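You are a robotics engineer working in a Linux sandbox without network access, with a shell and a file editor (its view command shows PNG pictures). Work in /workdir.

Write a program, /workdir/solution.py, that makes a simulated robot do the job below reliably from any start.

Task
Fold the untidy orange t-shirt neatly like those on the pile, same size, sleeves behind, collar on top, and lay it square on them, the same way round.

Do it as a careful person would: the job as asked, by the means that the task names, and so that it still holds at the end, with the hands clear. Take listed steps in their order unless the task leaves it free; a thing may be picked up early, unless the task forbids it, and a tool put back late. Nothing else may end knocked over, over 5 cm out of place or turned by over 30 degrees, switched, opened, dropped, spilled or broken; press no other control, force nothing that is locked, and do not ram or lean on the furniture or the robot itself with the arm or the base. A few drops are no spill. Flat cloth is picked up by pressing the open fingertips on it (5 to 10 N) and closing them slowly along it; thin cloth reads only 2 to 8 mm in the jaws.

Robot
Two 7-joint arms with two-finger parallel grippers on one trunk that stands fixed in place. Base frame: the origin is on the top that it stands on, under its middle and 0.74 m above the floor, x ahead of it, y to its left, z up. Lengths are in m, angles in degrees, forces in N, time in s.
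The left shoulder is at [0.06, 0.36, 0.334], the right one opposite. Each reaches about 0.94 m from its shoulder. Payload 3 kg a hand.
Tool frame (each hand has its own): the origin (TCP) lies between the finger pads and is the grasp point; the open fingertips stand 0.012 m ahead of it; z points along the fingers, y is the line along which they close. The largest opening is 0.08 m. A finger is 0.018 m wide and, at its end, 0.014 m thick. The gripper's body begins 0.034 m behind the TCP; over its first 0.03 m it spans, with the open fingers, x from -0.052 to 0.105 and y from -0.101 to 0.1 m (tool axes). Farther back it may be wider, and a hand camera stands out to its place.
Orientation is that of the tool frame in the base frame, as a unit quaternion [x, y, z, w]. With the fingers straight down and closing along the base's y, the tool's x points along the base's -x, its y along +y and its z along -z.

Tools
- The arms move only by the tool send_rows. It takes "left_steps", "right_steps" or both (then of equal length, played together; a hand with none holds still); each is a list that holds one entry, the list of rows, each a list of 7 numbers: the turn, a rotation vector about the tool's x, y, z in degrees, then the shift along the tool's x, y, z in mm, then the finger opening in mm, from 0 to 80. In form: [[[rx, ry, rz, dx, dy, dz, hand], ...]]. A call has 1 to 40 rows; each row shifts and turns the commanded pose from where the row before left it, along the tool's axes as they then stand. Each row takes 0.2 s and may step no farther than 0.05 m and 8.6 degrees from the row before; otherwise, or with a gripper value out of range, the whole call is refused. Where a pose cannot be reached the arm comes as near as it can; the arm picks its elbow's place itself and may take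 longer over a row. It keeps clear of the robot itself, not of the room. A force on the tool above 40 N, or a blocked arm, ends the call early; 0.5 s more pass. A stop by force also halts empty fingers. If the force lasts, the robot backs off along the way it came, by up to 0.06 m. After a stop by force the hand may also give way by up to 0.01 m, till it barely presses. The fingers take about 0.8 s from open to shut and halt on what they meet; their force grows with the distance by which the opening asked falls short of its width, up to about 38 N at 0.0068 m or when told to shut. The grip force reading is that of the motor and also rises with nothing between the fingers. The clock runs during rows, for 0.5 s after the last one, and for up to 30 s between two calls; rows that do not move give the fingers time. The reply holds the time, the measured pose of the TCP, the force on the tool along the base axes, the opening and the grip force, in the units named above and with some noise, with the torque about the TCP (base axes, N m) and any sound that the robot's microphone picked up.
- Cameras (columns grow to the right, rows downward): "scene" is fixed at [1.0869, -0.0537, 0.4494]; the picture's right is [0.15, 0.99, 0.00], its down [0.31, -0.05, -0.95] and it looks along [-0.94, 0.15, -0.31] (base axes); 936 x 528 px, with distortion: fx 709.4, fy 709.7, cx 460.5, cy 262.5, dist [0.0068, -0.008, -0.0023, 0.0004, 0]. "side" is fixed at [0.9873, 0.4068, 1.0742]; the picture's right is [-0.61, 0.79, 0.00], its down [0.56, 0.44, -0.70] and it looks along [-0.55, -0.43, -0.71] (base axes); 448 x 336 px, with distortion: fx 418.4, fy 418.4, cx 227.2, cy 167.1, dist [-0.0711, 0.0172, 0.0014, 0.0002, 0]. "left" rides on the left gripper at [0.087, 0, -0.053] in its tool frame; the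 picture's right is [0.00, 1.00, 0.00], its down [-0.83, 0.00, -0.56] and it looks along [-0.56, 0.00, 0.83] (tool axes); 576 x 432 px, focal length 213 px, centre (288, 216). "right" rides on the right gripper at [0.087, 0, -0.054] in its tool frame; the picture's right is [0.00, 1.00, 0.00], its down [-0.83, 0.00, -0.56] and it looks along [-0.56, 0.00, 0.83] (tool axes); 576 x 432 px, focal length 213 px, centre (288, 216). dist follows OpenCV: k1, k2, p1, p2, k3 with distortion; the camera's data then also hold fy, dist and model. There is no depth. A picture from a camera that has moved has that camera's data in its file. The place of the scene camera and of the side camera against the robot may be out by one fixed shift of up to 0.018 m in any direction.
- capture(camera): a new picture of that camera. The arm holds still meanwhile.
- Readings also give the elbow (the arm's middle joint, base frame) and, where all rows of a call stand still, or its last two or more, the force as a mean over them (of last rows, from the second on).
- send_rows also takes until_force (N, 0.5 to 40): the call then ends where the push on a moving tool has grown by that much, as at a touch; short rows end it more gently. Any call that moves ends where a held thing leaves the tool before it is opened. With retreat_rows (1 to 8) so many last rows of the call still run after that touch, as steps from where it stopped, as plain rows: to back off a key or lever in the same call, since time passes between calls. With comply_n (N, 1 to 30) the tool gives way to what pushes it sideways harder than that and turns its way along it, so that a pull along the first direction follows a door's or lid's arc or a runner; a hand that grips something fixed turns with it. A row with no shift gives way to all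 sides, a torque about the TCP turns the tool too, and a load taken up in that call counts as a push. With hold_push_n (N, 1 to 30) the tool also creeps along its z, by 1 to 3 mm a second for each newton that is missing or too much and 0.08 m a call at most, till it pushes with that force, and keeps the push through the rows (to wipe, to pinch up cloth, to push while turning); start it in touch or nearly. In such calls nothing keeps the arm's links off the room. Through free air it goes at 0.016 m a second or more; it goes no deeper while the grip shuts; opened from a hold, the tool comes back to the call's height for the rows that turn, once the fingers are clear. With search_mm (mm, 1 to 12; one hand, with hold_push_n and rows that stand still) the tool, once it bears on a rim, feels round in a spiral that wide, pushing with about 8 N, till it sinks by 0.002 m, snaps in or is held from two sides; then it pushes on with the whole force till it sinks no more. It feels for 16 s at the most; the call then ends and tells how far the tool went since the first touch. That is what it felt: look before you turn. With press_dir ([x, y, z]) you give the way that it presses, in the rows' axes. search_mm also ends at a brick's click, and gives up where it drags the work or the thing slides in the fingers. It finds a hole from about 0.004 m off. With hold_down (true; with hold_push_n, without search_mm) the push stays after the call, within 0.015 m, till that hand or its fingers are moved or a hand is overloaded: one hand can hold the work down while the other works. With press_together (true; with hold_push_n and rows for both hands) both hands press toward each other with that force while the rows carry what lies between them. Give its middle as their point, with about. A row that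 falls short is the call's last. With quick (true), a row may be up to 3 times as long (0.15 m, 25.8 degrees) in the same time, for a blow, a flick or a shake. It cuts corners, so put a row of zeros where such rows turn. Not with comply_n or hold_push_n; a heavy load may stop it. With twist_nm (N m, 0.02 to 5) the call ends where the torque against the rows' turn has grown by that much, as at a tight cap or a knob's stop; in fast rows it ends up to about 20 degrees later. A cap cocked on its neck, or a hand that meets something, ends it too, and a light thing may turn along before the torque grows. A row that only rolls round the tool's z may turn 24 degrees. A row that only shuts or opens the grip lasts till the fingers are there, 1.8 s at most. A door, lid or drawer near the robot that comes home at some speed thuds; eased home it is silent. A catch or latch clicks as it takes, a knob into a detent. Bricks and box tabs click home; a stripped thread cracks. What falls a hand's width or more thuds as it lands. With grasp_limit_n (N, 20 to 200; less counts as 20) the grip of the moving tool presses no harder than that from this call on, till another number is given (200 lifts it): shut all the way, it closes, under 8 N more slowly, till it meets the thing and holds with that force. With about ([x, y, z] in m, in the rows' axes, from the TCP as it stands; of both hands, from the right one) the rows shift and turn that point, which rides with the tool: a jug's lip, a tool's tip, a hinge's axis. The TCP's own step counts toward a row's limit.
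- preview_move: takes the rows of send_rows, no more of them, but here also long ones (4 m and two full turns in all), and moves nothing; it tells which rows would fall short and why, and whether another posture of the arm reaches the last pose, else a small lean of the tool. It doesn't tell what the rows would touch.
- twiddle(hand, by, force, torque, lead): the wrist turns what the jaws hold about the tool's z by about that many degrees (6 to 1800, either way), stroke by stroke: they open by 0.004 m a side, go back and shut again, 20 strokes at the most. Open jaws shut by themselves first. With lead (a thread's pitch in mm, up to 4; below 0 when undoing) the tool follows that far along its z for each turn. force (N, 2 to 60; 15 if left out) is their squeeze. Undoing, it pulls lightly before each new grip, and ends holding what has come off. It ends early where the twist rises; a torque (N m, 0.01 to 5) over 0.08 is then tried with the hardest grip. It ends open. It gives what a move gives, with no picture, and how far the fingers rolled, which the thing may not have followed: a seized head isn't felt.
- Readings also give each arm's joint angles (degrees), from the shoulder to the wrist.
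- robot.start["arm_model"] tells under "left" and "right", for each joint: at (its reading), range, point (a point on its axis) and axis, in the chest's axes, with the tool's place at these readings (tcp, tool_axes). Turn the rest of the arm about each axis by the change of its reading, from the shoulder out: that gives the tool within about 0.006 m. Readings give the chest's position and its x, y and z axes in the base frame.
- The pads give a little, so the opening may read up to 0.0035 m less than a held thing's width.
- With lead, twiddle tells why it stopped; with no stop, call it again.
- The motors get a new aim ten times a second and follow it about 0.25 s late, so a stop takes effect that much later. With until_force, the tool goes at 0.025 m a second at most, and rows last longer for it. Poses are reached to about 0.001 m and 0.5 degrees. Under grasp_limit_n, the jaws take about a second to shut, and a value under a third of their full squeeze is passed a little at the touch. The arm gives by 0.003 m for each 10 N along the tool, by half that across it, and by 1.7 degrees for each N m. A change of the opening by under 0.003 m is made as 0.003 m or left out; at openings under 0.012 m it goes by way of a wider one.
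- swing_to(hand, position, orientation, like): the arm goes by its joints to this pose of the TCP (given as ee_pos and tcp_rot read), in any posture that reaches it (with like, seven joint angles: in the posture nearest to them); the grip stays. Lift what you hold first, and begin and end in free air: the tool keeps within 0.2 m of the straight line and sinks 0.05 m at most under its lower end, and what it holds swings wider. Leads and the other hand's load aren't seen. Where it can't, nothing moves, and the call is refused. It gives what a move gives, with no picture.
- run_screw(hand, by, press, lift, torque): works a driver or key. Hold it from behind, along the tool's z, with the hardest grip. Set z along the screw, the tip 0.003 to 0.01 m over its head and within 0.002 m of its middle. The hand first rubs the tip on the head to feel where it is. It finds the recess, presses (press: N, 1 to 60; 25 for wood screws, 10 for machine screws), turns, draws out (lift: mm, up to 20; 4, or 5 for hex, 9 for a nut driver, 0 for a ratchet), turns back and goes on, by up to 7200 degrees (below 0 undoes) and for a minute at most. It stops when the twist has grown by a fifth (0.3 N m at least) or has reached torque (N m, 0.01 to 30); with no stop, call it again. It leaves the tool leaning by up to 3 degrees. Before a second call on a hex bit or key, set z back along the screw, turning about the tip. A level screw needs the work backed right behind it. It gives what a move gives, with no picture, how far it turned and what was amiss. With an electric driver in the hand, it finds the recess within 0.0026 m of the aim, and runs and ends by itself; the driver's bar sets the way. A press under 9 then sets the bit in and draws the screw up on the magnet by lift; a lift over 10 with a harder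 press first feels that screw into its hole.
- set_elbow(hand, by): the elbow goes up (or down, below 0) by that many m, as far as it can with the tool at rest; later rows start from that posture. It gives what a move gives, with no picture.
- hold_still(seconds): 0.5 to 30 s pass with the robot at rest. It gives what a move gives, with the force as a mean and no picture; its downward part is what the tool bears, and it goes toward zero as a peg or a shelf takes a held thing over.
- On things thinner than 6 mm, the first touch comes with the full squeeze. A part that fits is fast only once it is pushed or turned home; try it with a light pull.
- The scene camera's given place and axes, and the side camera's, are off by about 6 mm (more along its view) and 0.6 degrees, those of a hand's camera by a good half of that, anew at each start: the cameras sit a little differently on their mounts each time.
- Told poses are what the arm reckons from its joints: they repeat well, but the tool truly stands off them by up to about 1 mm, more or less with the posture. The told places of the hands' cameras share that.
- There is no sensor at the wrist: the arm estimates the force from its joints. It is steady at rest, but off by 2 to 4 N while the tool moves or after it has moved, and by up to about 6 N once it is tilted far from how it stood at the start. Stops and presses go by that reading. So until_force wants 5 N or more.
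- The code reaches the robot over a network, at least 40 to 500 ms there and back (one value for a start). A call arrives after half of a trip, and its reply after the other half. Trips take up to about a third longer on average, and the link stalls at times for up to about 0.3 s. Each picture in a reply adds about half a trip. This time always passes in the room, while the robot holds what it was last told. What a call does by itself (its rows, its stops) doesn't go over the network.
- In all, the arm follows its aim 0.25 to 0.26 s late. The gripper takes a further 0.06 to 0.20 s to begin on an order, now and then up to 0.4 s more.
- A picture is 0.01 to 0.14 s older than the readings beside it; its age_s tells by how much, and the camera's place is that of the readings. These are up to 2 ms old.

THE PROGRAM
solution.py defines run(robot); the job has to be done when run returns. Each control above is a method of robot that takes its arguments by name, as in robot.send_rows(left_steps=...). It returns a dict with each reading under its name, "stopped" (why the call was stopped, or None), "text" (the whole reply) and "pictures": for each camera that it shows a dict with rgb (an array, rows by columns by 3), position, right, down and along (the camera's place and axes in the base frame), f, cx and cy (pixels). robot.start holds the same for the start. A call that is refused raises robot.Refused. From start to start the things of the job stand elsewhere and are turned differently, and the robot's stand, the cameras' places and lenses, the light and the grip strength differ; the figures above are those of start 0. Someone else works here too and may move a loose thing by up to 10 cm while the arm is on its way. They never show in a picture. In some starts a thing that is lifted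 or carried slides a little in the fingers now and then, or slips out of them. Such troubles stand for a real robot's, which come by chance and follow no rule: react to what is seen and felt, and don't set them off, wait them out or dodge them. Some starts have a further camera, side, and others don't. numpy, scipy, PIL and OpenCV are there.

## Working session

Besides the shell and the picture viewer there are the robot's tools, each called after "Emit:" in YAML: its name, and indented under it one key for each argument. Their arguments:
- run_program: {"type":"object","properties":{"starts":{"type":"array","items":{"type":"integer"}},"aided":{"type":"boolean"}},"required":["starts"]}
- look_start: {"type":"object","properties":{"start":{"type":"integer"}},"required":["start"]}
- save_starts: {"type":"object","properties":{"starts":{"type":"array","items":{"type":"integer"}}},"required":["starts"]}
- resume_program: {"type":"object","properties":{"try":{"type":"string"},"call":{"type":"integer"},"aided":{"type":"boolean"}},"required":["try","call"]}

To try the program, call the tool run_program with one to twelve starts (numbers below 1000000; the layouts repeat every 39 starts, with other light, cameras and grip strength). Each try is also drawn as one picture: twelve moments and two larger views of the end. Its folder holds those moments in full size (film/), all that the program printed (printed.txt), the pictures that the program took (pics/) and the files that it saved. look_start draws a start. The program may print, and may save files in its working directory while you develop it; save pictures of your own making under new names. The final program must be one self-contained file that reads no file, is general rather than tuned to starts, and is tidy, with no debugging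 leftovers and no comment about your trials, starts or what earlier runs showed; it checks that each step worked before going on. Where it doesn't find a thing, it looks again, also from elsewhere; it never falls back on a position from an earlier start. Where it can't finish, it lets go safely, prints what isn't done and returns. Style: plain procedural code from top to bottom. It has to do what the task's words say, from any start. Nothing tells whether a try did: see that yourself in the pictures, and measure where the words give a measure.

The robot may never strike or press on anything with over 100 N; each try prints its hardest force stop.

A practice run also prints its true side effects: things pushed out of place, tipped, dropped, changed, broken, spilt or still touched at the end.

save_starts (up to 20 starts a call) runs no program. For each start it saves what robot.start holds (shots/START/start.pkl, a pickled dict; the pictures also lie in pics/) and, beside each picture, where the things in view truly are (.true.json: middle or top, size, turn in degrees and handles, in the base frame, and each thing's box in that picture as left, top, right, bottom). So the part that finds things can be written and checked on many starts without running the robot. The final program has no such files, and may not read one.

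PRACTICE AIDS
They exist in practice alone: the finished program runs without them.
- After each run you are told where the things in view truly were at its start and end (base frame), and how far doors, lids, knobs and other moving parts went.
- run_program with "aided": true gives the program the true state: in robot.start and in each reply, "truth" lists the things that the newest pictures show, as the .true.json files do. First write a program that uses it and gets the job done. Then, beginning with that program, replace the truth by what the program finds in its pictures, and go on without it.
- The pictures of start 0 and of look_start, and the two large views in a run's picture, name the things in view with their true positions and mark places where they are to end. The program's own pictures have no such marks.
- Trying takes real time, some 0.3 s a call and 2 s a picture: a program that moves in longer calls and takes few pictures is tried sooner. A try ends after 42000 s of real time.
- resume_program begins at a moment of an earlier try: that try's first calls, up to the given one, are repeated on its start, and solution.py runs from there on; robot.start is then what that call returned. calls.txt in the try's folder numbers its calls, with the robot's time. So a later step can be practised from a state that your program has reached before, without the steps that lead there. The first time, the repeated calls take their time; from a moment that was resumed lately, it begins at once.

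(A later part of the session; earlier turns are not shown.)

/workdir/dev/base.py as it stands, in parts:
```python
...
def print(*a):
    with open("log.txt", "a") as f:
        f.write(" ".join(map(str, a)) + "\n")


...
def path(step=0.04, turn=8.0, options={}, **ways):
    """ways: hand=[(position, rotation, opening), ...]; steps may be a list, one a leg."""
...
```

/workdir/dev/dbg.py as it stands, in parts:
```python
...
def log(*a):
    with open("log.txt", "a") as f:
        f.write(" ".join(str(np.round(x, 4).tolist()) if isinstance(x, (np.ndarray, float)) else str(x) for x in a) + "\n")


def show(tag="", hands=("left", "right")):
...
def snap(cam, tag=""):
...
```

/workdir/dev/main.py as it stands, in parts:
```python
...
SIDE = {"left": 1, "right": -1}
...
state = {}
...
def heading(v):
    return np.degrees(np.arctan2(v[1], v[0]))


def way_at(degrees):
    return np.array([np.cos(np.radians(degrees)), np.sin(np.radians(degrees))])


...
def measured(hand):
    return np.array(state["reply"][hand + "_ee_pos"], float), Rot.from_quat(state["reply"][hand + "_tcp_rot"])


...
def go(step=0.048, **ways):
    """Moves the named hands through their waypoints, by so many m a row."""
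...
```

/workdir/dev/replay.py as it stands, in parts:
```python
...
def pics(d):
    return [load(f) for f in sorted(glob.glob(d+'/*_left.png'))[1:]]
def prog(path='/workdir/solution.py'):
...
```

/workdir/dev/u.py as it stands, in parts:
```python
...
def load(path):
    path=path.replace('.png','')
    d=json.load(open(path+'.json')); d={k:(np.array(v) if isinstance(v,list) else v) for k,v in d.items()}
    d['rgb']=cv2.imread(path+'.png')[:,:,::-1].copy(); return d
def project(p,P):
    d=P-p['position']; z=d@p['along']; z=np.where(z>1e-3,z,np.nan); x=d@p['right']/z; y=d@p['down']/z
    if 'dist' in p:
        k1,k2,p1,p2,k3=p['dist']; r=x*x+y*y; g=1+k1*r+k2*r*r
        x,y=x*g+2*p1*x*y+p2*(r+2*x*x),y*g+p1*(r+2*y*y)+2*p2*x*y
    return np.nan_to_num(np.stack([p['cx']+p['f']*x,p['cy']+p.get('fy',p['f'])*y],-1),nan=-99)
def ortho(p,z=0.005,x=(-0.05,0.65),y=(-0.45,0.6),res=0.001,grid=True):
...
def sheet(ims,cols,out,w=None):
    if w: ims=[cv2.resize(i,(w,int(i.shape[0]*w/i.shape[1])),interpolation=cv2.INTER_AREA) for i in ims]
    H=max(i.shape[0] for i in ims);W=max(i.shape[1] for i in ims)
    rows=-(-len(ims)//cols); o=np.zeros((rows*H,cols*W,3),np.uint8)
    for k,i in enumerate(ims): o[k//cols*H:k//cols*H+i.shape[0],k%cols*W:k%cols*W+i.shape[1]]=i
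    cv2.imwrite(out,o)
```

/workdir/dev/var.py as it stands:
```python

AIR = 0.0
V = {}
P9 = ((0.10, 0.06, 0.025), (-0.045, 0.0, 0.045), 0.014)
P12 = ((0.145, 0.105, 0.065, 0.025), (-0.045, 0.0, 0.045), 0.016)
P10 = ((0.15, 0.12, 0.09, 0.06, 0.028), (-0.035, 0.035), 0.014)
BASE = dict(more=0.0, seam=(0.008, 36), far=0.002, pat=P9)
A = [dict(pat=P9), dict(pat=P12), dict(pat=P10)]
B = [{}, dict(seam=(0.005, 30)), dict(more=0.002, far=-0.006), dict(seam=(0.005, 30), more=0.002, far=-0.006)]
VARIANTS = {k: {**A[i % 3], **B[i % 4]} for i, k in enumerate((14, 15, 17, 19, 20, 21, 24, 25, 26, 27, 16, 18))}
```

```bash
cd /workdir; cut -c1-200 runs/037_start30/log.txt | grep -v "^#.*ready" 
```

```text
    l [0.3099, 0.1401, 0.1801] e [0.0, 0.0, 0.0] F [-0.6, -0.2, 0.2] w 0.0801 0.1 [42, -22, 0, 167, 0, 34, -49]
    r [0.3102, -0.1398, 0.18] e [0.0, 0.0, 0.0] F [-0.2, 1.0, 0.3] w 0.0801 0.0 [40, -22, 1, 167, 1, 34, -49]
MAP 0.04 0 0 0 minx 0.126 row 8 (row 8: the arm would meet the robot's body; short by 0.005 m and 0.0 degrees; another
MAP 0.04 -6 0 0 minx 0.116 row 7 (row 7: the arm would meet the robot's body; short by 0.006 m and 0.0 degrees; no clea
MAP 0.04 0 5 0 minx 0.120 row 8, 9 (row 8: the arm would meet the robot's body; short by 0.016 m and 0.0 degrees; no c
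MAP 0.04 0 0 8 minx 0.106 row 8, 9 (row 8: the arm would meet the robot's body; short by 0.006 m and 0.0 degrees; no c
MAP 0.04 0 0 -8 minx 0.128 row 6 (row 6: the arm would meet the robot's body; short by 0.005 m and 0.0 degrees; no clea
MAP 0.04 0 -4 0 minx 0.144 row 8 (row 8: the arm would meet the robot's body; short by 0.003 m and 0.0 degrees; no clea
MAP 0.04 6 0 0 minx 0.126 row 6 (row 6: the arm would meet the robot's body; short by 0.004 m and 0.0 degrees; no clea
MAP 0.05 0 0 0 minx 0.110 row 7 (row 7: the arm would meet the robot's body; short by 0.005 m and 0.0 degrees; no clea
MAP 0.05 -6 0 0 minx 0.102 row 8, 9 (row 8: the arm would meet the robot's body; short by 0.005 m and 0.0 degrees; no c
MAP 0.05 0 5 0 minx 0.106 row 8 (row 8: the arm would meet the robot's body; short by 0.017 m and 0.0 degrees; no clea
MAP 0.05 0 0 8 minx 0.094 row 8, 9 (row 8: the arm would meet the robot's body; short by 0.005 m and 0.0 degrees; no c
MAP 0.05 0 0 -8 minx 0.122 row 6 (row 6: the arm would meet the robot's body; short by 0.005 m and 0.0 degrees; no clea
MAP 0.05 0 -4 0 minx 0.136 row 8 (row 8: the arm would meet the robot's body; short by 0.003 m and 0.0 degrees; no clea
MAP 0.05 6 0 0 minx 0.118 row 6 (row 6: the arm would meet the robot's body; short by 0.004 m and 0.0 degrees; no clea
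MAP 0.06 0 0 0 minx 0.092 row 8 (row 8: the arm would meet the robot's body; short by 0.004 m and 0.0 degrees; no clea
MAP 0.06 -6 0 0 minx 0.086 row 8, 9 (row 8: the arm would meet the robot's body; short by 0.006 m and 1.0 degrees; no c
MAP 0.06 0 5 0 minx 0.088 row 9 (row 9: the arm would meet the robot's body; short by 0.004 m and 0.0 degrees; no clea
MAP 0.06 0 0 8 minx 0.056 row 7 (row 7: the arm would meet the robot's body; short by 0.003 m and 0.0 degrees; no clea
MAP 0.06 0 0 -8 minx 0.114 row 6 (row 6: the arm would meet the robot's body; short by 0.003 m and 0.0 degrees; no clea
MAP 0.06 0 -4 0 minx 0.126 row 8 (row 8: the arm would meet the robot's body; short by 0.003 m and 0.0 degrees; no clea
MAP 0.06 6 0 0 minx 0.096 row 8, 9 (row 8: the arm would meet the robot's body; short by 0.005 m and 0.0 degrees; no c
MAP 0.07 0 0 0 minx 0.052 
MAP 0.07 -6 0 0 minx 0.052 
MAP 0.07 0 5 0 minx 0.052 
MAP 0.07 0 0 8 minx 0.052 
MAP 0.07 0 0 -8 minx 0.088 row 8 (row 8: the arm would meet the robot's body; short by 0.004 m and 0.0 degrees; no clea
MAP 0.07 0 -4 0 minx 0.052 
MAP 0.07 6 0 0 minx 0.052 
MAP 0.08 0 0 0 minx 0.052 
MAP 0.08 -6 0 0 minx 0.052 
MAP 0.08 0 5 0 minx 0.052 
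MAP 0.08 0 0 8 minx 0.052 
MAP 0.08 0 0 -8 minx 0.052 
MAP 0.08 0 -4 0 minx 0.052 
MAP 0.08 6 0 0 minx 0.052 
MAP 0.09 0 0 0 minx 0.052 
MAP 0.09 -6 0 0 minx 0.052 
MAP 0.09 0 5 0 minx 0.052 
MAP 0.09 0 0 8 minx 0.052 
MAP 0.09 0 0 -8 minx 0.052 
MAP 0.09 0 -4 0 minx 0.052 
MAP 0.09 6 0 0 minx 0.052 
TRY 0.1074 -0.0157 0 0 0
    l [0.2987, 0.1361, 0.1797] e [0.0, 0.0, 0.0] F [0.1, 1.0, -1.5] w 0.0801 0.0 [42, -23, 1, 168, 1, 34, -44]
    r [0.3151, -0.1433, 0.18] e [0.0, 0.0, 0.0] F [-0.2, 1.1, 0.4] w 0.0801 0.0 [41, -21, 0, 167, 0, 34, -53]
preview left hand would fall short: row 6 (row 6: the arm would meet the robot's body; short by 0.006 m and 0.0 degrees; no clear posture reaches the last pose from here; it does with the tool turned 
TRY 0.1074 -0.0157 0 -6 3
    l [0.2987, 0.1361, 0.1797] e [0.0, 0.0, 0.0] F [0.1, 0.9, -1.6] w 0.0801 0.1 [42, -23, 1, 168, 1, 34, -44]
    r [0.3151, -0.1434, 0.18] e [0.0, 0.0, 0.0] F [-0.2, 1.2, 0.6] w 0.0801 0.0 [41, -21, 0, 167, 0, 34, -53]
# a t=29.2 real=181 
    l [0.1715, 0.0547, 0.0782] e [0.2, 1.0, -0.3] F [-1.0, -1.5, -1.1] w 0.0359 0.0 [69, 2, 9, 169, 42, 5, -50]
    r [0.1799, -0.0772, 0.078] e [0.6, -0.4, -0.6] F [0.9, 1.1, 0.5] w 0.036 0.0 [65, 0, 7, 171, 33, 10, -54]
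# b t=30.9 real=187 
    l [0.1119, 0.0513, 0.0399] e [0.5, 1.2, -0.6] F [-1.2, -0.1, 0.3] w 0.0359 0.1 [52, 16, 38, 167, 52, -9, -50]
    r [0.1194, -0.081, 0.04] e [0.0, -0.5, -0.6] F [1.1, -0.3, 0.6] w 0.036 0.0 [69, 9, 16, 170, 40, 3, -48]
# STOP t=32.1 real=192 stopped in row 4 (left hand): the arm was blocked (arm near the robot's body); the commanded pose is now the measured one
    l [0.1103, 0.0494, 0.0269] e [-1.1, -0.7, 8.4] F [-2.2, 0.6, -0.6] w 0.0359 0.0 [50, 20, 39, 166, 51, -13, -50]
    r [0.1203, -0.0811, 0.0265] e [0.9, -0.6, 7.9] F [0.4, 1.0, 0.3] w 0.036 0.1 [58, 15, 28, 168, 50, -3, -57]
    text: ["stopped in row 4 (left hand): the arm was blocked (arm near the robot's body); the commanded pose is now the measured one"]
clock: 32.1
left_ee_pos: [0.1103, 0.0494, 0.0269]
left_tcp_rot: [0.684, 0.727, -0.054, 0.02]
left_ft_force: [-2.2, 0.6, -0.6]
left_ft_torque: [-0.16, -0.31, 0.07]
left_width: 0.0359
left_grip_force: 0.0
left_joint angles: [50.3, 20.4, 38.7, 165.9, 50.6, -12.7, -50.3]
left_elbow: [0.1291, 0.196, 0.608]
right_ee_pos: [0.1203, -0.0811, 0.0265]
right_tcp_rot: [0.724, -0.688, -0.033, 0.022]
right_ft_force: [0.4, 1.0, 0.3]
right_ft_torque: [-0.14, 0.08, 0.1]
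right_width: 0.036
right_grip_force: 0.1
right_joint angles: [58.3, 14.8, 28.1, 168.4, 49.9, -3.1, -57.1]
right_elbow: [0.106, -0.2111, 0.6209]
left joints allow a turn about the tool's z of: [130.0, 0.0]
right joints allow a turn about the tool's z of: [50.0, -240.0]
chest position: [-0.0002, -0.0001, 0.334]
chest axes: [[1.0, 0.0, 0.0], [0.0, 1.0, 0.0], [0.0, 0.0, 1.0]]
stops so far: 1
stopped in row 4 (left hand): the arm was blocked (arm near the robot's body); the commanded pose is now the measured one
TRY 0.1074 -0.0157 0.006 -6 5
    l [0.2987, 0.1367, 0.1799] e [0.0, 0.0, 0.0] F [-1.1, -0.6, -0.9] w 0.0359 0.0 [43, -23, 0, 168, 0, 34, -44]
    r [0.3155, -0.1437, 0.1805] e [0.0, 0.0, 0.0] F [0.1, 1.0, 0.0] w 0.036 0.1 [40, -21, 0, 167, 0, 34, -54]
# a t=38.4 real=219 
    l [0.1763, 0.0538, 0.0794] e [-1.0, -0.3, -0.2] F [-0.1, -0.7, 0.9] w 0.0359 0.1 [70, 2, 6, 168, 44, 9, -54]
    r [0.1852, -0.0757, 0.078] e [-0.1, 0.8, -1.7] F [0.3, 0.4, -0.3] w 0.036 0.0 [67, 0, 5, 170, 41, 10, -61]
# b t=40.4 real=227 
    l [0.1164, 0.0499, 0.042] e [-1.0, -0.5, 0.4] F [-1.1, 0.3, 0.2] w 0.0359 0.0 [45, 15, 41, 167, 49, -6, -50]
    r [0.1257, -0.0802, 0.0401] e [0.3, -0.1, -1.6] F [0.9, 1.4, 0.3] w 0.036 0.0 [71, 9, 15, 168, 54, 5, -61]
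# STOP t=42.5 real=235 stopped in row 4 (left hand): the arm was blocked (arm near the other arm); the commanded pose is now the measured one
    l [0.1183, 0.0506, 0.0242] e [0.9, 0.2, 4.6] F [-2.4, 0.5, -1.8] w 0.0359 0.1 [45, 20, 39, 167, 40, -11, -45]
    r [0.1263, -0.0802, 0.0255] e [0.9, -0.1, 5.8] F [0.3, 1.3, 1.1] w 0.036 0.1 [49, 18, 37, 165, 71, -4, -80]
    text: ['stopped in row 4 (left hand): the arm was blocked (arm near the other arm); the commanded pose is now the measured one']
clock: 42.5
left_ee_pos: [0.1183, 0.0506, 0.0242]
left_tcp_rot: [0.681, 0.729, -0.066, 0.005]
left_ft_force: [-2.4, 0.5, -1.8]
left_ft_torque: [-0.07, -0.33, -0.06]
left_width: 0.0359
left_grip_force: 0.1
left_joint angles: [44.7, 20.5, 38.9, 166.9, 40.2, -11.0, -44.9]
left_elbow: [0.1451, 0.203, 0.607]
right_ee_pos: [0.1263, -0.0802, 0.0255]
right_tcp_rot: [0.724, -0.687, -0.059, 0.019]
right_ft_force: [0.3, 1.3, 1.1]
right_ft_torque: [-0.15, 0.09, 0.12]
right_width: 0.036
right_grip_force: 0.1
right_joint angles: [49.0, 17.7, 37.2, 164.6, 71.3, -4.2, -79.7]
right_elbow: [0.126, -0.208, 0.6149]
left joints allow a turn about the tool's z of: [140.0, 0.0]
right joints allow a turn about the tool's z of: [0.0, -240.0]
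chest position: [-0.0002, -0.0001, 0.334]
chest axes: [[1.0, 0.0, 0.0], [0.0, 1.0, 0.0], [0.0, 0.0, 1.0]]
stops so far: 2
stopped in row 4 (left hand): the arm was blocked (arm near the other arm); the commanded pose is now the measured one
TRY 0.1108 -0.0137 0 0 0
    l [0.3056, 0.1337, 0.1804] e [0.0, 0.0, 0.0] F [-2.0, -3.0, -2.5] w 0.0359 0.2 [42, -21, 0, 167, 1, 34, -46]
    r [0.3164, -0.1471, 0.1808] e [0.0, 0.0, 0.0] F [0.0, 0.9, 0.1] w 0.036 0.2 [40, -22, 0, 167, 0, 34, -53]
# a t=49.1 real=263 
    l [0.1771, 0.0515, 0.0749] e [0.6, -0.8, -1.1] F [-1.2, 0.1, -1.6] w 0.0359 0.0 [51, 2, 16, 168, -6, 10, -14]
    r [0.1803, -0.0749, 0.0747] e [-0.7, 0.0, -1.3] F [-0.2, 0.9, 1.5] w 0.036 0.0 [50, 0, 17, 171, -1, 8, -24]
# b t=50.3 real=268 
    l [0.1179, 0.0491, 0.0361] e [1.3, -1.1, -1.9] F [-0.3, 0.3, 0.1] w 0.0359 0.1 [72, 12, 1, 167, -27, 1, 12]
    r [0.1206, -0.0761, 0.0373] e [-0.4, 0.9, -0.7] F [0.1, 0.6, 0.4] w 0.036 0.0 [73, 10, -2, 171, -27, -1, 6]
# c t=51.7 real=274 
    l [0.1167, 0.0508, 0.0166] e [0.1, 0.6, 0.6] F [-1.4, 0.5, 1.0] w 0.0359 0.2 [77, 17, -5, 166, -29, -4, 13]
    r [0.1207, -0.0775, 0.0158] e [-0.3, -0.5, -0.2] F [0.4, 1.0, 0.4] w 0.036 0.0 [82, 17, -11, 170, -27, -7, 6]
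TRY 0.1108 -0.0137 0 -6 3
    l [0.3059, 0.1337, 0.1803] e [0.0, 0.0, 0.0] F [-0.6, -0.7, -3.2] w 0.0359 0.0 [42, -21, 1, 167, 0, 34, -46]
    r [0.3158, -0.1469, 0.1801] e [0.0, 0.0, 0.0] F [-0.2, 1.3, 0.8] w 0.036 0.0 [40, -22, 0, 167, 0, 34, -52]
# a t=58.0 real=299 
    l [0.1771, 0.051, 0.0786] e [0.6, -1.3, 0.1] F [-1.6, -0.9, -2.1] w 0.0359 0.1 [67, 2, 9, 168, 39, 6, -50]
    r [0.1807, -0.0755, 0.078] e [-0.3, -0.6, -0.5] F [0.0, 1.2, 0.8] w 0.036 0.0 [65, 0, 8, 170, 34, 9, -53]
# b t=59.6 real=305 
    l [0.116, 0.0488, 0.0403] e [-0.6, -1.4, -0.2] F [-0.9, 0.5, 0.4] w 0.0359 0.0 [52, 15, 36, 167, 51, -8, -51]
    r [0.1202, -0.0779, 0.04] e [-0.8, -0.9, -0.5] F [1.1, 0.3, 0.9] w 0.036 0.0 [68, 10, 18, 170, 44, 2, -50]
# c t=61.0 real=311 
    l [0.1172, 0.0499, 0.0187] e [0.6, -0.3, 0.2] F [-3.3, -0.5, 0.0] w 0.0359 0.1 [47, 23, 39, 165, 48, -15, -52]
    r [0.1217, -0.0769, 0.0181] e [0.7, 0.1, -0.4] F [0.1, 1.6, -0.2] w 0.036 0.1 [43, 23, 43, 167, 56, -13, -65]
TRY 0.1108 -0.0137 0.006 -6 5
    l [0.3056, 0.1334, 0.1795] e [0.0, 0.0, 0.0] F [-3.3, -2.4, -1.8] w 0.0359 0.0 [43, -21, 0, 167, 0, 34, -45]
    r [0.3157, -0.1471, 0.18] e [0.0, 0.0, 0.0] F [0.1, 1.4, 0.1] w 0.036 0.0 [39, -22, 1, 167, 1, 34, -53]
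# a t=67.8 real=338 
    l [0.1826, 0.0517, 0.0793] e [0.1, -0.8, -0.3] F [-1.5, -0.7, -0.2] w 0.0359 0.1 [68, 2, 6, 167, 42, 8, -54]
    r [0.1865, -0.0742, 0.0786] e [-0.5, 0.5, -1.0] F [0.0, 0.5, 0.3] w 0.036 0.0 [67, 0, 6, 170, 43, 10, -61]
# b t=69.6 real=345 
    l [0.1222, 0.0499, 0.0423] e [-0.4, -0.5, 0.7] F [0.0, -2.3, -1.6] w 0.0359 0.0 [45, 15, 41, 166, 52, -6, -55]
    r [0.1266, -0.0772, 0.0412] e [-0.4, -0.4, -0.4] F [0.7, 0.3, 0.2] w 0.036 0.0 [71, 9, 15, 168, 55, 5, -61]
# STOP t=71.9 real=353 stopped in row 1 (left hand): the arm was blocked (arm near the other arm); the commanded pose is now the measured one
    l [0.1227, 0.0496, 0.042] e [0.1, -0.8, 22.4] F [0.2, -1.3, -1.0] w 0.0359 0.0 [42, 15, 41, 168, 38, -6, -44]
    r [0.1269, -0.0771, 0.0414] e [-0.1, -0.3, 21.8] F [0.8, 1.1, 0.1] w 0.036 0.0 [107, 10, -18, 166, 68, 10, -71]
    text: ['stopped in row 1 (left hand): the arm was blocked (arm near the other arm); the commanded pose is now the measured one']
clock: 71.9
left_ee_pos: [0.1227, 0.0496, 0.042]
left_tcp_rot: [0.689, 0.721, -0.068, 0.006]
left_ft_force: [0.2, -1.3, -1.0]
left_ft_torque: [0.11, 0.1, -0.02]
left_width: 0.0359
left_grip_force: 0.0
left_joint angles: [42.1, 14.6, 41.0, 168.4, 38.1, -6.2, -43.8]
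left_elbow: [0.1281, 0.2259, 0.6239]
right_ee_pos: [0.1269, -0.0771, 0.0414]
right_tcp_rot: [0.716, -0.696, -0.046, 0.034]
right_ft_force: [0.8, 1.1, 0.1]
right_ft_torque: [-0.04, 0.22, 0.13]
right_width: 0.036
right_grip_force: 0.0
right_joint angles: [106.7, 10.2, -18.0, 165.6, 68.5, 10.4, -70.7]
right_elbow: [0.046, -0.225, 0.6311]
left joints allow a turn about the tool's z of: [250.0, -10.0]
right joints allow a turn about the tool's z of: [190.0, -140.0]
chest position: [-0.0002, -0.0001, 0.334]
chest axes: [[1.0, 0.0, 0.0], [0.0, 1.0, 0.0], [0.0, 0.0, 1.0]]
stops so far: 3
stopped in row 1 (left hand): the arm was blocked (arm near the other arm); the commanded pose is now the measured one
TRY 0.1146 -0.019 0 0 0
    l [0.3023, 0.1379, 0.1794] e [0.0, 0.0, 0.0] F [-2.2, -2.1, -1.6] w 0.0359 0.0 [42, -22, 0, 168, 0, 34, -43]
    r [0.3256, -0.1418, 0.1798] e [0.0, 0.0, 0.0] F [0.8, 0.8, 0.1] w 0.036 0.1 [40, -19, -1, 165, 0, 34, -55]
preview left hand would fall short: row 6 (row 6: the arm would meet the robot's body; short by 0.007 m and 0.0 degrees; no clear posture reaches the last pose from here; it does with the tool turned 
TRY 0.1146 -0.019 0 -6 3
    l [0.3022, 0.1376, 0.1794] e [0.0, 0.0, 0.0] F [-2.2, -2.0, -1.5] w 0.0359 0.0 [42, -22, 0, 168, 0, 34, -43]
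    r [0.3257, -0.1418, 0.1799] e [0.0, 0.0, 0.0] F [0.9, 0.8, 0.0] w 0.036 0.0 [40, -19, -1, 165, -1, 34, -55]
# a t=81.1 real=389 
    l [0.1764, 0.0517, 0.0785] e [-0.5, -0.6, 0.0] F [-2.0, 0.3, -0.3] w 0.0359 0.0 [67, 2, 9, 168, 37, 6, -45]
    r [0.1874, -0.0791, 0.0789] e [-0.5, -0.2, 0.3] F [-0.4, 1.9, -0.3] w 0.036 0.1 [66, -1, 6, 170, 36, 10, -58]
# b t=82.8 real=395 
    l [0.117, 0.0475, 0.0414] e [-0.1, 0.2, 0.9] F [-1.3, -1.3, -0.3] w 0.0359 0.0 [55, 14, 32, 168, 44, -7, -42]
    r [0.1279, -0.0841, 0.041] e [-0.2, -0.2, 0.4] F [1.3, 0.4, 1.1] w 0.036 0.1 [71, 8, 13, 170, 42, 5, -52]
# c t=84.2 real=399 
    l [0.117, 0.0466, 0.0181] e [-0.1, -0.7, -0.4] F [-0.9, -0.2, 0.8] w 0.0359 0.1 [52, 22, 34, 166, 41, -14, -43]
    r [0.1278, -0.0833, 0.0182] e [-0.3, 0.6, -0.4] F [-0.7, 0.7, 0.0] w 0.036 0.0 [47, 20, 38, 167, 58, -8, -70]
TRY 0.1146 -0.019 0.006 -6 5
    l [0.302, 0.1373, 0.1803] e [0.0, 0.0, 0.0] F [-3.3, -0.3, -0.5] w 0.0359 0.1 [42, -22, 0, 168, 0, 34, -43]
    r [0.3258, -0.1423, 0.1801] e [0.0, 0.0, 0.0] F [0.2, 1.0, -0.2] w 0.036 0.1 [41, -19, -2, 165, -1, 34, -55]
# a t=90.6 real=428 
    l [0.1837, 0.0529, 0.0784] e [0.9, 0.1, -1.1] F [-0.4, -0.5, -1.0] w 0.0359 0.2 [68, 2, 6, 167, 41, 8, -51]
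    r [0.1937, -0.0781, 0.0787] e [-0.2, 0.3, -1.0] F [0.9, 1.5, 0.6] w 0.036 0.0 [69, 0, 2, 169, 45, 10, -67]
# STOP t=92.3 real=435 stopped in row 3 (left hand): the arm was blocked (arm near the other arm); the commanded pose is now the measured one
    l [0.1493, 0.0496, 0.0564] e [26.3, 1.8, 14.9] F [-2.3, 0.9, -1.5] w 0.0359 0.0 [55, 9, 28, 166, 51, 2, -54]
    r [0.1605, -0.0807, 0.0566] e [26.4, 2.7, 14.9] F [0.1, 1.5, 1.1] w 0.036 0.0 [71, 5, 7, 169, 48, 8, -64]
    text: ['stopped in row 3 (left hand): the arm was blocked (arm near the other arm); the commanded pose is now the measured one']
clock: 92.3
left_ee_pos: [0.1493, 0.0496, 0.0564]
left_tcp_rot: [0.674, 0.736, -0.063, 0.006]
left_ft_force: [-2.3, 0.9, -1.5]
left_ft_torque: [-0.11, -0.25, 0.01]
left_width: 0.0359
left_grip_force: 0.0
left_joint angles: [54.8, 8.7, 27.5, 166.3, 51.3, 1.5, -54.3]
left_elbow: [0.098, 0.2399, 0.6351]
right_ee_pos: [0.1605, -0.0807, 0.0566]
right_tcp_rot: [0.73, -0.681, -0.054, 0.026]
right_ft_force: [0.1, 1.5, 1.1]
right_ft_torque: [-0.29, 0.07, 0.04]
right_width: 0.036
right_grip_force: 0.0
right_joint angles: [71.2, 4.9, 6.6, 168.9, 48.1, 8.5, -63.9]
right_elbow: [0.086, -0.2539, 0.6417]
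left joints allow a turn about the tool's z of: [250.0, -20.0]
right joints allow a turn about the tool's z of: [180.0, -150.0]
chest position: [-0.0002, -0.0001, 0.334]
chest axes: [[1.0, 0.0, 0.0], [0.0, 1.0, 0.0], [0.0, 0.0, 1.0]]
stops so far: 4
stopped in row 3 (left hand): the arm was blocked (arm near the other arm); the commanded pose is now the measured one
```

```bash
cd /workdir; cat > dev/seq.py <<'E'
import sys,glob,cv2,numpy as np
sys.path.insert(0,'dev'); from u import *
ims=[]
for d in sys.argv[1:]:
    fs=sorted(glob.glob(d+'/*_left.png'))[5:]
    P=[(f,load(f)) for f in fs]
    P=[(f,p) for f,p in P if abs(p['position'][2]-0.42)<0.01 and p['position'][1]<0.1 and p['position'][0]>0.38]
    for f,p in ([P[0]]*4+P)[-4:]:
        im=ortho(p,0.006,(0.07,0.59),(-0.29,0.29),0.00125,False); cv2.putText(im,d[-3:]+' '+f[-12:-9],(5,18),0,0.6,(0,255,255),2); ims.append(im)
sheet(ims,4,'v/a.png')
E
python3 dev/seq.py keep/036/103 keep/036/107 keep/036/110
```

```text
(no output)
```

View /workdir/v/a.png

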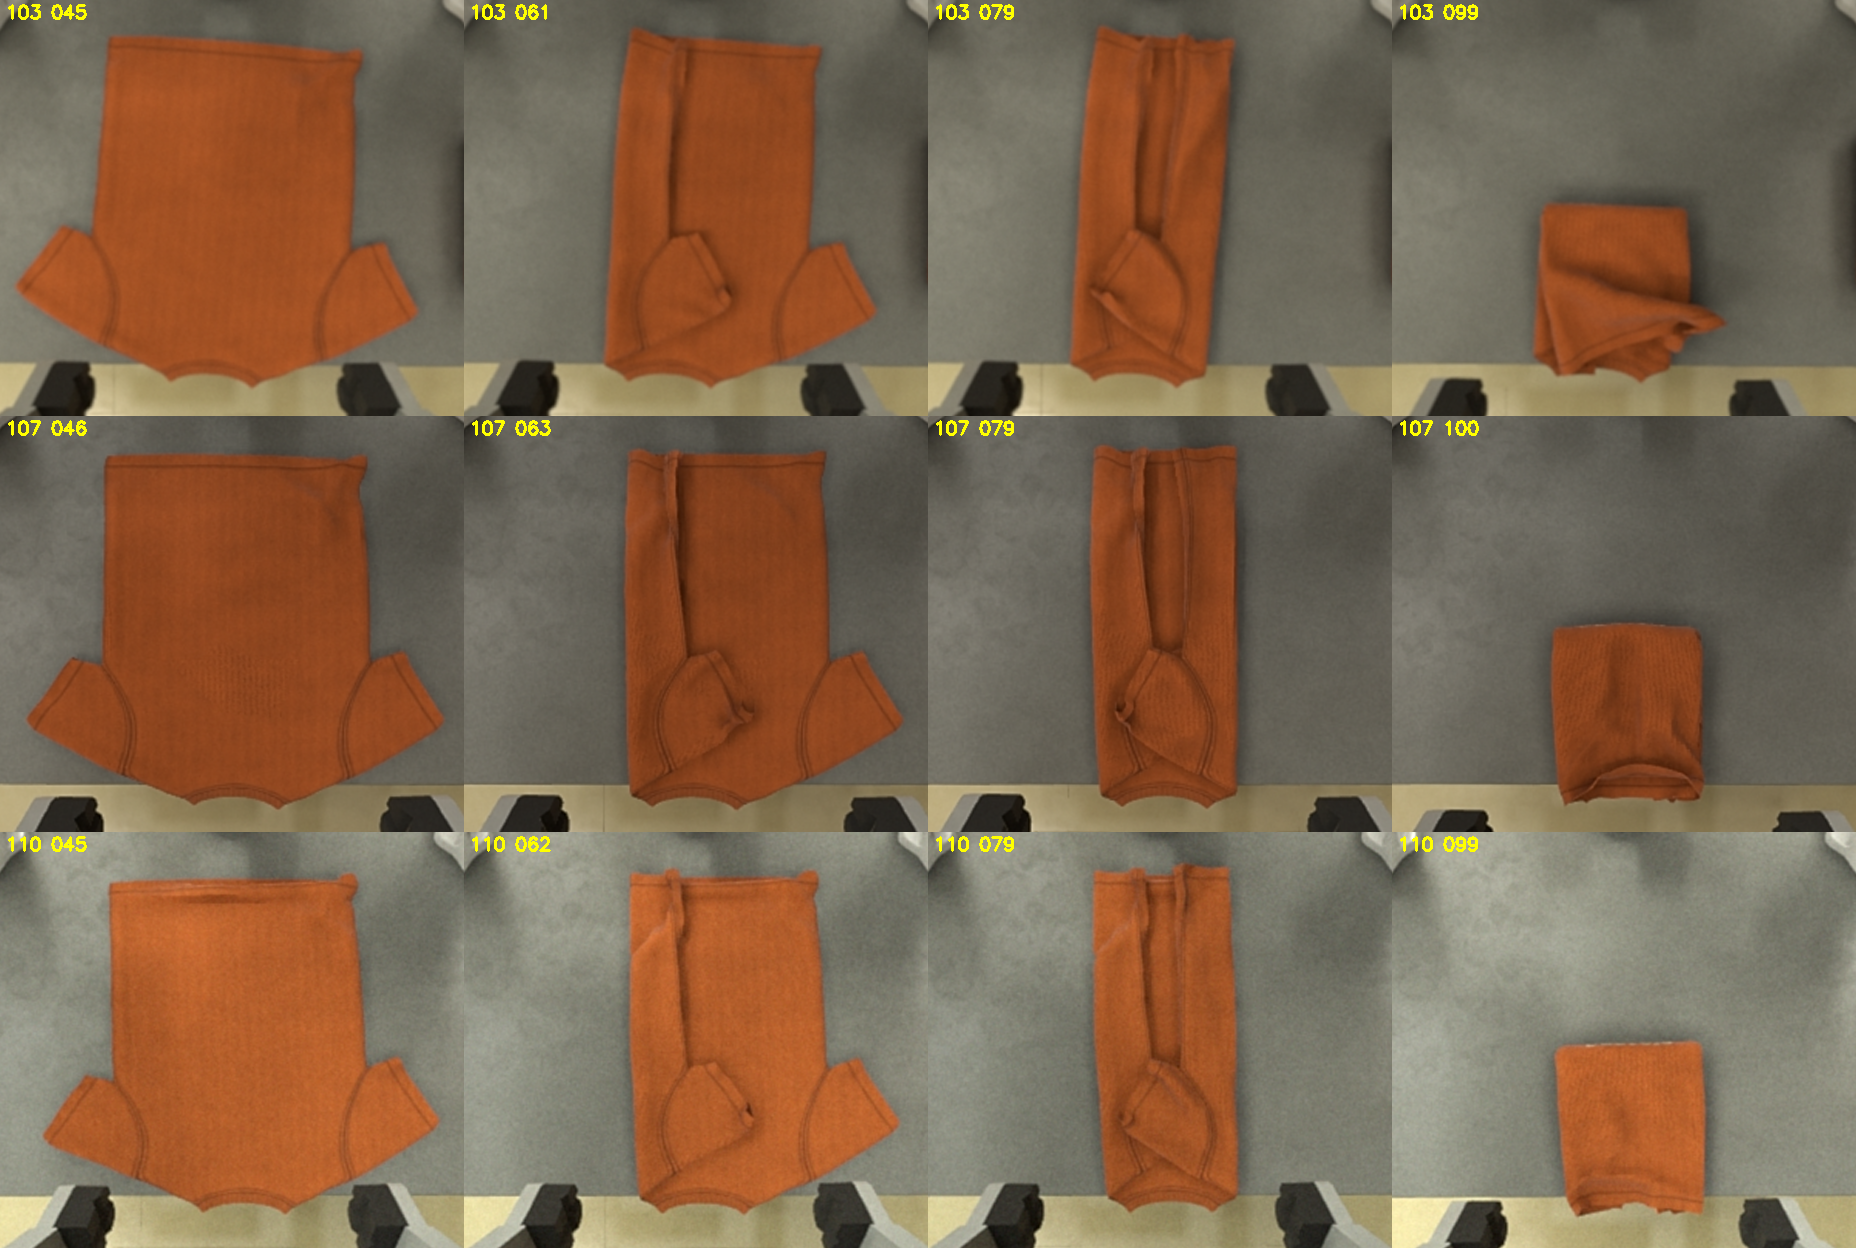

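```bash
cd /workdir; ls runs/036_start103/film; sed -n 62,84p keep/036/103/calls.txt | tr '\n' ';'; echo; grep -A3 -E "^# (shut|over)" keep/030_start0/log.txt | tail -42 | cut -c1-170
```

```text
00_0s.png
01_11s.png
02_31s.png
03_45s.png
04_64s.png
05_77s.png
06_98s.png
07_110s.png
08_133s.png
09_149s.png
10_183s.png
11_200s.png
62 110.2 s capture;63 113.3 s swing_to;64 115.5 s swing_to;65 115.7 s preview_move;66 117.2 s send_rows;67 117.3 s capture;68 118.7 s send_rows;69 120.1 s send_rows;70 122.3 s send_rows;71 125.1 s send_rows;72 131.2 s send_rows;73 133.5 s send_rows;74 133.6 s preview_move;75 136.9 s send_rows;76 137.0 s capture;77 137.3 s preview_move;78 140.5 s send_rows;79 140.7 s capture;80 145.4 s swing_to;81 148.7 s swing_to;82 148.8 s preview_move;83 150.1 s send_rows;84 150.2 s capture;
# shut t=26.7 real=275 
    r [0.2936, -0.045, 0.0167] e [-0.3, -0.6, 0.2] F [-0.6, -1.8, 2.6] w 0.0023 38.2 [45, 21, 4, 154, -15, 5, -68]
    l [0.2505, 0.2471, 0.0157] e [-0.2, 0.2, -0.6] F [-0.2, 1.0, 1.8] w 0.0026 37.5 [14, 13, 13, 168, -41, 24, 6]
# laid t=39.2 real=885 
--
# shut t=74.4 real=1448 
    r [0.449, -0.2282, 0.0173] e [0.0, -1.2, 1.2] F [1.9, -1.3, 4.9] w 0.0026 11.4 [17, 29, -1, 131, 11, 50, 7]
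    l [0.161, -0.1363, 0.0145] e [0.0, -0.3, 1.3] F [0.2, -2.6, 1.8] w 0.0026 16.9 [57, 32, 17, 132, -29, 19, -80]
# over t=77.5 real=1584 
    l [0.1613, -0.0527, 0.0313] e [0.3, 0.5, -0.7] F [-0.4, -1.1, 0.2] w 0.0026 17.2 [52, 22, 18, 148, -31, 13, -80]
    r [0.4486, 0.0139, 0.0315] e [-0.4, 0.1, -0.5] F [1.6, 0.0, 1.4] w 0.0026 11.1 [31, 39, 9, 108, 15, 58, 28]
    truth {'centre': [0.344, 0.02, 0.005], 'top_z': 0.031, 'own_corners': [[0.126, -0.038, 0.013], [0.121, 0.154, 0.006], [0.458, 0.238, 0.001], [0.455, 0.014, 0.024]], '
--
# shut t=97.9 real=1781 
    l [0.4356, 0.2215, 0.017] e [0.7, 0.0, 0.9] F [0.4, 2.5, 4.1] w 0.0029 37.1 [10, 28, 11, 132, -13, 50, 1]
    r [0.1605, 0.1249, 0.0149] e [0.2, 0.8, 1.7] F [0.7, 1.5, 3.3] w 0.0026 34.3 [65, 30, 10, 135, -18, 16, -87]
# over t=101.0 real=1872 
    l [0.4341, -0.044, 0.0313] e [0.7, -0.7, -0.7] F [-0.8, 0.4, 0.5] w 0.0029 36.4 [22, 38, 19, 116, 25, 42, 48]
    r [0.16, 0.047, 0.0324] e [0.1, 0.0, 0.4] F [1.3, 1.8, 0.5] w 0.0023 34.5 [61, 20, 11, 150, -20, 11, -88]
    truth {'centre': [0.342, -0.008, 0.007], 'top_z': 0.035, 'own_corners': [[0.125, -0.032, 0.012], [0.121, 0.017, 0.019], [0.434, -0.05, 0.024], [0.455, 0.015, 0.02]], 
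--
# shut t=121.7 real=2085 
    l [0.1456, 0.0653, 0.0163] e [-0.4, -0.8, 2.3] F [-4.2, -0.4, 5.9] w 0.0035 30.3 [75, 17, -7, 168, -21, -6, -2]
    r [0.1431, -0.0712, 0.0164] e [-0.5, 1.2, 2.4] F [-0.7, 1.4, 5.7] w 0.0035 14.5 [77, 17, -9, 169, -23, -6, 2]
# over t=127.3 real=2368 
    l [0.5082, 0.0598, 0.0417] e [0.3, -0.0, -0.3] F [-0.1, -0.2, -1.6] w 0.0032 29.5 [50, 30, -16, 135, -12, 4, -41]
    r [0.5047, -0.0772, 0.042] e [-0.7, 1.5, -0.0] F [0.6, -0.2, -0.3] w 0.0035 13.7 [17, 29, 10, 132, -63, 12, -3]
    truth {'centre': [0.429, -0.009, 0.014], 'top_z': 0.049, 'own_corners': [[0.542, -0.039, 0.003], [0.549, 0.026, 0.001], [0.432, -0.051, 0.017], [0.45, 0.016, 0.016]],
--
# shut t=154.0 real=2789 
    l [0.3458, 0.057, 0.0191] e [0.3, -0.7, 1.4] F [-1.3, -1.4, 5.3] w 0.0067 37.9 [43, 24, -2, 152, -30, -3, -19]
    r [0.3482, -0.0781, 0.0199] e [-0.3, 0.2, 2.0] F [-1.0, 0.5, 6.5] w 0.0064 37.7 [39, 23, -1, 156, -23, -7, -31]
# above t=160.7 real=3067 
```

View /workdir/keep/036/103/film.png

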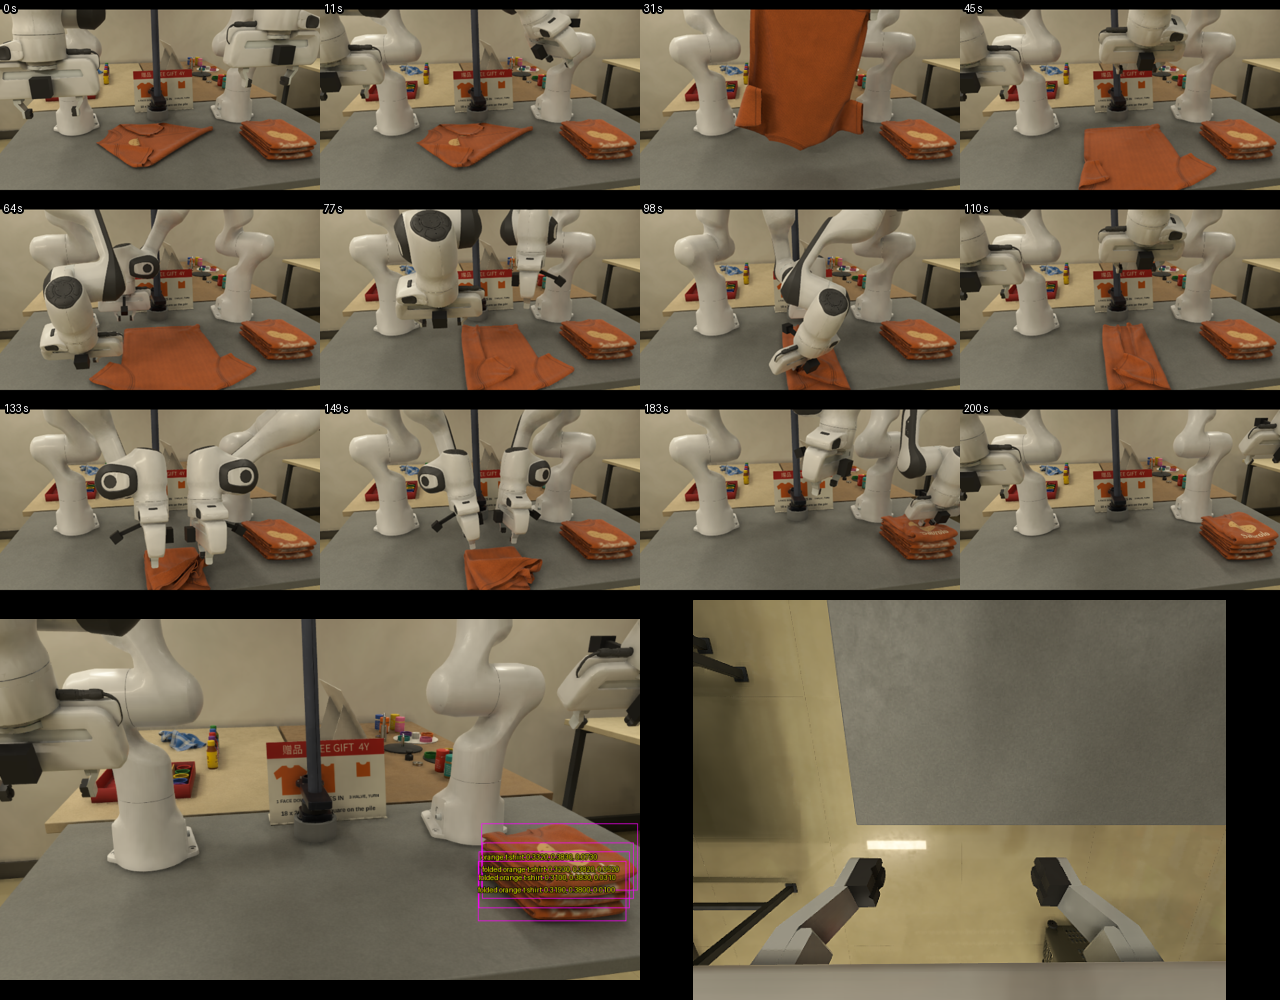

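```bash
cd /workdir; python3 -c "
import cv2
im=cv2.imread('runs/036_start103/film/08_133s.png'); print(im.shape); h,w=im.shape[:2]
cv2.imwrite('v/a.png',cv2.resize(im[h//2:,int(w*.35):int(w*.8)],None,fx=3,fy=3,interpolation=cv2.INTER_CUBIC))"
```

```text
(400, 640, 3)
```

View /workdir/v/a.png

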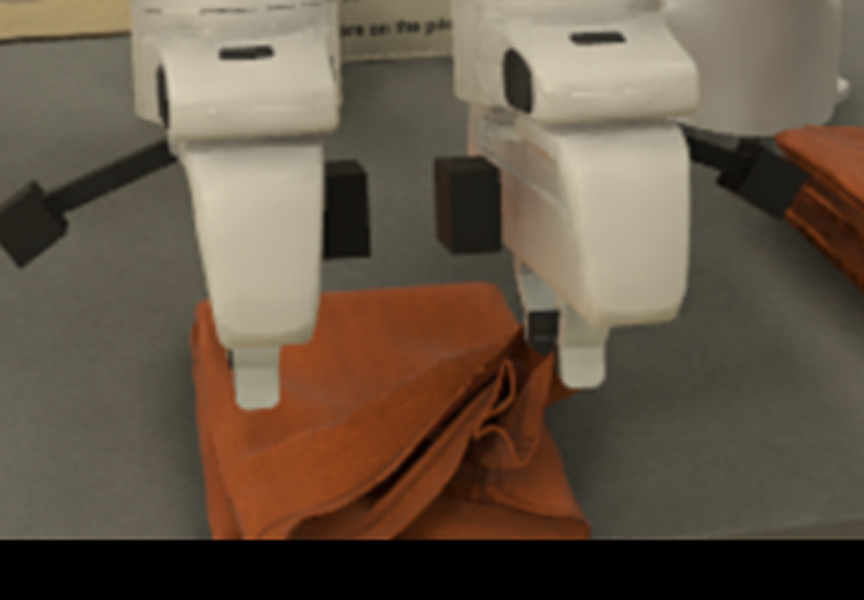

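```bash
cd /workdir; cat > dev/x2.py <<'E'

def run(robot):
    state.update(robot=robot, reply=robot.start, mount=np.zeros(6), aim={})
    for h in SIDE:
        state["aim"][h] = (*measured(h), 0)
    show("start")
    along = way_at(heading(measured("left")[1].apply([0, 1, 0])))
    along = along * np.sign(along[0])
    log("along", along)
    P = dict(state["aim"])
    def to(dx, dz, w, tip=0, step=0.015):
        go(step=step, **{h: [(p + [*(dx * along), dz], Rot.from_euler("y", tip, degrees=True) * r, w)] for h, (p, r, _) in P.items()})
    def pics(tag):
        show(tag); snap("scene", tag); snap("left", tag); snap("right", tag)
    pics("0")
    for k, m in enumerate(MOVES):
        to(*m); pics(str(k + 1))
E
mk(){ (cat dev/main.py dev/dbg.py dev/dbg2.py dev/var.py dev/x2.py; echo "MOVES = $1") > solution.py; python3 -m py_compile solution.py; }; mk "[(0,0,30),(0.01,0.015,30),(0.01,0.06,30),(0.01,0.10,30),(0.01,0.16,30)]"
cat > dev/rel.py <<'E'
import sys,glob,cv2,numpy as np
sys.path.insert(0,'dev'); from u import *
d=sys.argv[1]; rows=[]
for cam in ('scene','left','right'):
    for f in sorted(glob.glob(f'{d}/s*_{cam}.png')):
        p=load(f); im=p['rgb'][:,:,::-1]
        if cam=='scene':
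            u,v=project(p,np.array([0.48,-0.02,0.06])); u=int(np.clip(u,170,im.shape[1]-170)); v=int(np.clip(v,130,im.shape[0]-130)); im=im[v-130:v+130,u-170:u+170]
        else: im=im[150:410,118:458]
        rows.append(im.copy())
sheet(rows,len(rows)//3,'v/a.png')
E
```

```text
(no output)
```

Emit:
resume_program:
  try: "036_start103"
  call: 72
  aided: true

```text
start 103: the program ran to its end; ended at 141 s after 23 calls; force stops 0; side effects: none; picture: runs/038_start103/film.png
truly, at the start (base frame, m): orange t-shirt middle [0.226, -0.06, 0.006], its own corners (two of the hem, then the upper outer ends) [[0.2, -0.117, 0.013], [0.167, 0.203, 0.013], [0.204, -0.078, 0.017], [0.306, -0.078, 0.021]], the middle of its top edge [0.163, -0.236, 0.002], 60% lying open; folded orange t-shirt middle [0.323, 0.382, 0.052], turned 90.0 degrees; folded orange t-shirt middle [0.31, 0.383, 0.031], turned 91.0 degrees
truly, at the end (base frame, m): orange t-shirt middle [0.425, -0.021, 0.012], its own corners (two of the hem, then the upper outer ends) [[0.539, -0.048, 0.004], [0.532, 0.048, 0.009], [0.43, -0.078, 0.019], [0.437, 0.021, 0.015]], the middle of its top edge [0.533, -0.032, 0.002], 27% lying open; folded orange t-shirt middle [0.323, 0.382, 0.052], turned 90.0 degrees; folded orange t-shirt middle [0.31, 0.383, 0.031], turned 91.0 degrees; folded orange t-shirt middle [0.319, 0.38, 0.01], turned 89.0 degrees
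```

```bash
cd /workdir; python3 dev/rel.py runs/038_start103; cut -c1-250 runs/038_start103/log.txt
```

```text
# start t=131.2 real=2299 
    l [0.5044, 0.0421, 0.0426] e [0.0, 0.0, 0.0] F [1.3, -2.0, -0.6] w 0.0032 17.8 [155, -54, -121, 126, -91, 46, 3]
    r [0.4934, -0.0955, 0.0419] e [0.0, 0.0, 0.0] F [0.2, -0.1, 0.8] w 0.0051 13.9 [9, 28, 16, 134, -70, 14, 4]
along [0.9981, -0.0615]
# 0 t=131.2 real=2299 
    l [0.5044, 0.0421, 0.0426] e [0.0, 0.0, 0.0] F [1.3, -2.0, -0.6] w 0.0032 17.8 [155, -54, -121, 126, -91, 46, 3]
    r [0.4934, -0.0955, 0.0419] e [0.0, 0.0, 0.0] F [0.2, -0.1, 0.8] w 0.0051 13.9 [9, 28, 16, 134, -70, 14, 4]
    truth {'centre': [0.425, -0.023, 0.014], 'top_z': 0.051, 'own_corners': [[0.498, -0.049, 0.048], [0.514, 0.004, 0.051], [0.431, -0.079, 0.018], [0.438, 0.02, 0.015]], 'lies_open': 0.25, 'neck': [0.533, -0.032, 0.002]}
    truth {'centre': [0.425, -0.023, 0.014], 'top_z': 0.051, 'own_corners': [[0.498, -0.049, 0.047], [0.514, 0.003, 0.051], [0.431, -0.079, 0.018], [0.438, 0.02, 0.015]], 'lies_open': 0.25, 'neck': [0.533, -0.032, 0.002]}
# 1 t=133.1 real=2364 
    l [0.504, 0.0419, 0.0425] e [-0.4, -0.2, -0.1] F [1.4, -1.7, -0.5] w 0.0301 0.0 [155, -54, -121, 126, -91, 46, 3]
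    r [0.4946, -0.0955, 0.0418] e [1.2, 0.0, -0.1] F [0.6, -0.2, -0.6] w 0.0301 0.1 [9, 28, 16, 134, -70, 14, 4]
    truth {'centre': [0.424, -0.023, 0.013], 'top_z': 0.047, 'own_corners': [[0.538, -0.048, 0.007], [0.526, 0.007, 0.041], [0.43, -0.079, 0.019], [0.437, 0.02, 0.015]], 'lies_open': 0.25, 'neck': [0.533, -0.031, 0.002]}
# 2 t=134.8 real=2414 
    l [0.5139, 0.0412, 0.0577] e [-0.5, -0.3, 0.1] F [1.6, -1.3, 1.4] w 0.0301 0.1 [152, -56, -117, 125, -91, 50, 0]
    r [0.5047, -0.0964, 0.0565] e [1.3, -0.3, -0.4] F [-0.8, -0.1, 1.9] w 0.0301 0.1 [7, 26, 18, 134, -65, 15, -1]
    truth {'centre': [0.425, -0.023, 0.013], 'top_z': 0.055, 'own_corners': [[0.538, -0.048, 0.007], [0.534, 0.007, 0.034], [0.43, -0.079, 0.019], [0.437, 0.02, 0.015]], 'lies_open': 0.25, 'neck': [0.533, -0.032, 0.002]}
    truth {'centre': [0.425, -0.023, 0.013], 'top_z': 0.054, 'own_corners': [[0.538, -0.048, 0.007], [0.535, 0.007, 0.034], [0.43, -0.079, 0.019], [0.437, 0.02, 0.015]], 'lies_open': 0.25, 'neck': [0.533, -0.032, 0.002]}
    truth {'centre': [0.425, -0.023, 0.013], 'top_z': 0.054, 'own_corners': [[0.538, -0.048, 0.007], [0.534, 0.007, 0.034], [0.43, -0.079, 0.019], [0.437, 0.02, 0.015]], 'lies_open': 0.25, 'neck': [0.533, -0.032, 0.002]}
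# 3 t=136.8 real=2465 
    l [0.5137, 0.042, 0.1021] e [-0.7, 0.5, -0.5] F [0.9, -0.6, -2.4] w 0.0301 0.0 [148, -52, -111, 127, -85, 52, -3]
    r [0.5046, -0.0959, 0.1023] e [1.2, 0.2, 0.4] F [0.9, -0.8, 0.3] w 0.0301 0.0 [2, 19, 25, 138, -53, 18, -12]
    truth {'centre': [0.424, -0.022, 0.016], 'top_z': 0.099, 'own_corners': [[0.539, -0.048, 0.006], [0.534, 0.024, 0.059], [0.43, -0.078, 0.019], [0.437, 0.021, 0.016]], 'lies_open': 0.26, 'neck': [0.533, -0.032, 0.002]}
# 4 t=138.5 real=2502 
    l [0.5135, 0.0417, 0.1426] e [-0.9, 0.2, 0.0] F [0.3, -1.3, -1.2] w 0.0301 0.0 [144, -49, -105, 128, -79, 54, -6]
    r [0.5045, -0.0964, 0.1416] e [1.1, -0.3, -0.3] F [0.6, -0.7, 0.4] w 0.0301 0.1 [-3, 13, 31, 140, -42, 20, -21]
    truth {'centre': [0.425, -0.021, 0.012], 'top_z': 0.037, 'own_corners': [[0.539, -0.048, 0.004], [0.532, 0.048, 0.009], [0.43, -0.078, 0.019], [0.437, 0.021, 0.015]], 'lies_open': 0.27, 'neck': [0.533, -0.032, 0.002]}
# 5 t=140.6 real=2518 
    l [0.513, 0.0418, 0.2023] e [-1.4, 0.3, -0.3] F [0.8, -0.1, -1.5] w 0.0301 0.1 [138, -46, -96, 128, -72, 57, -11]
    r [0.5043, -0.0959, 0.2022] e [0.9, 0.2, 0.3] F [1.6, -0.2, 0.0] w 0.0301 0.0 [-7, 3, 38, 141, -22, 25, -37]
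```

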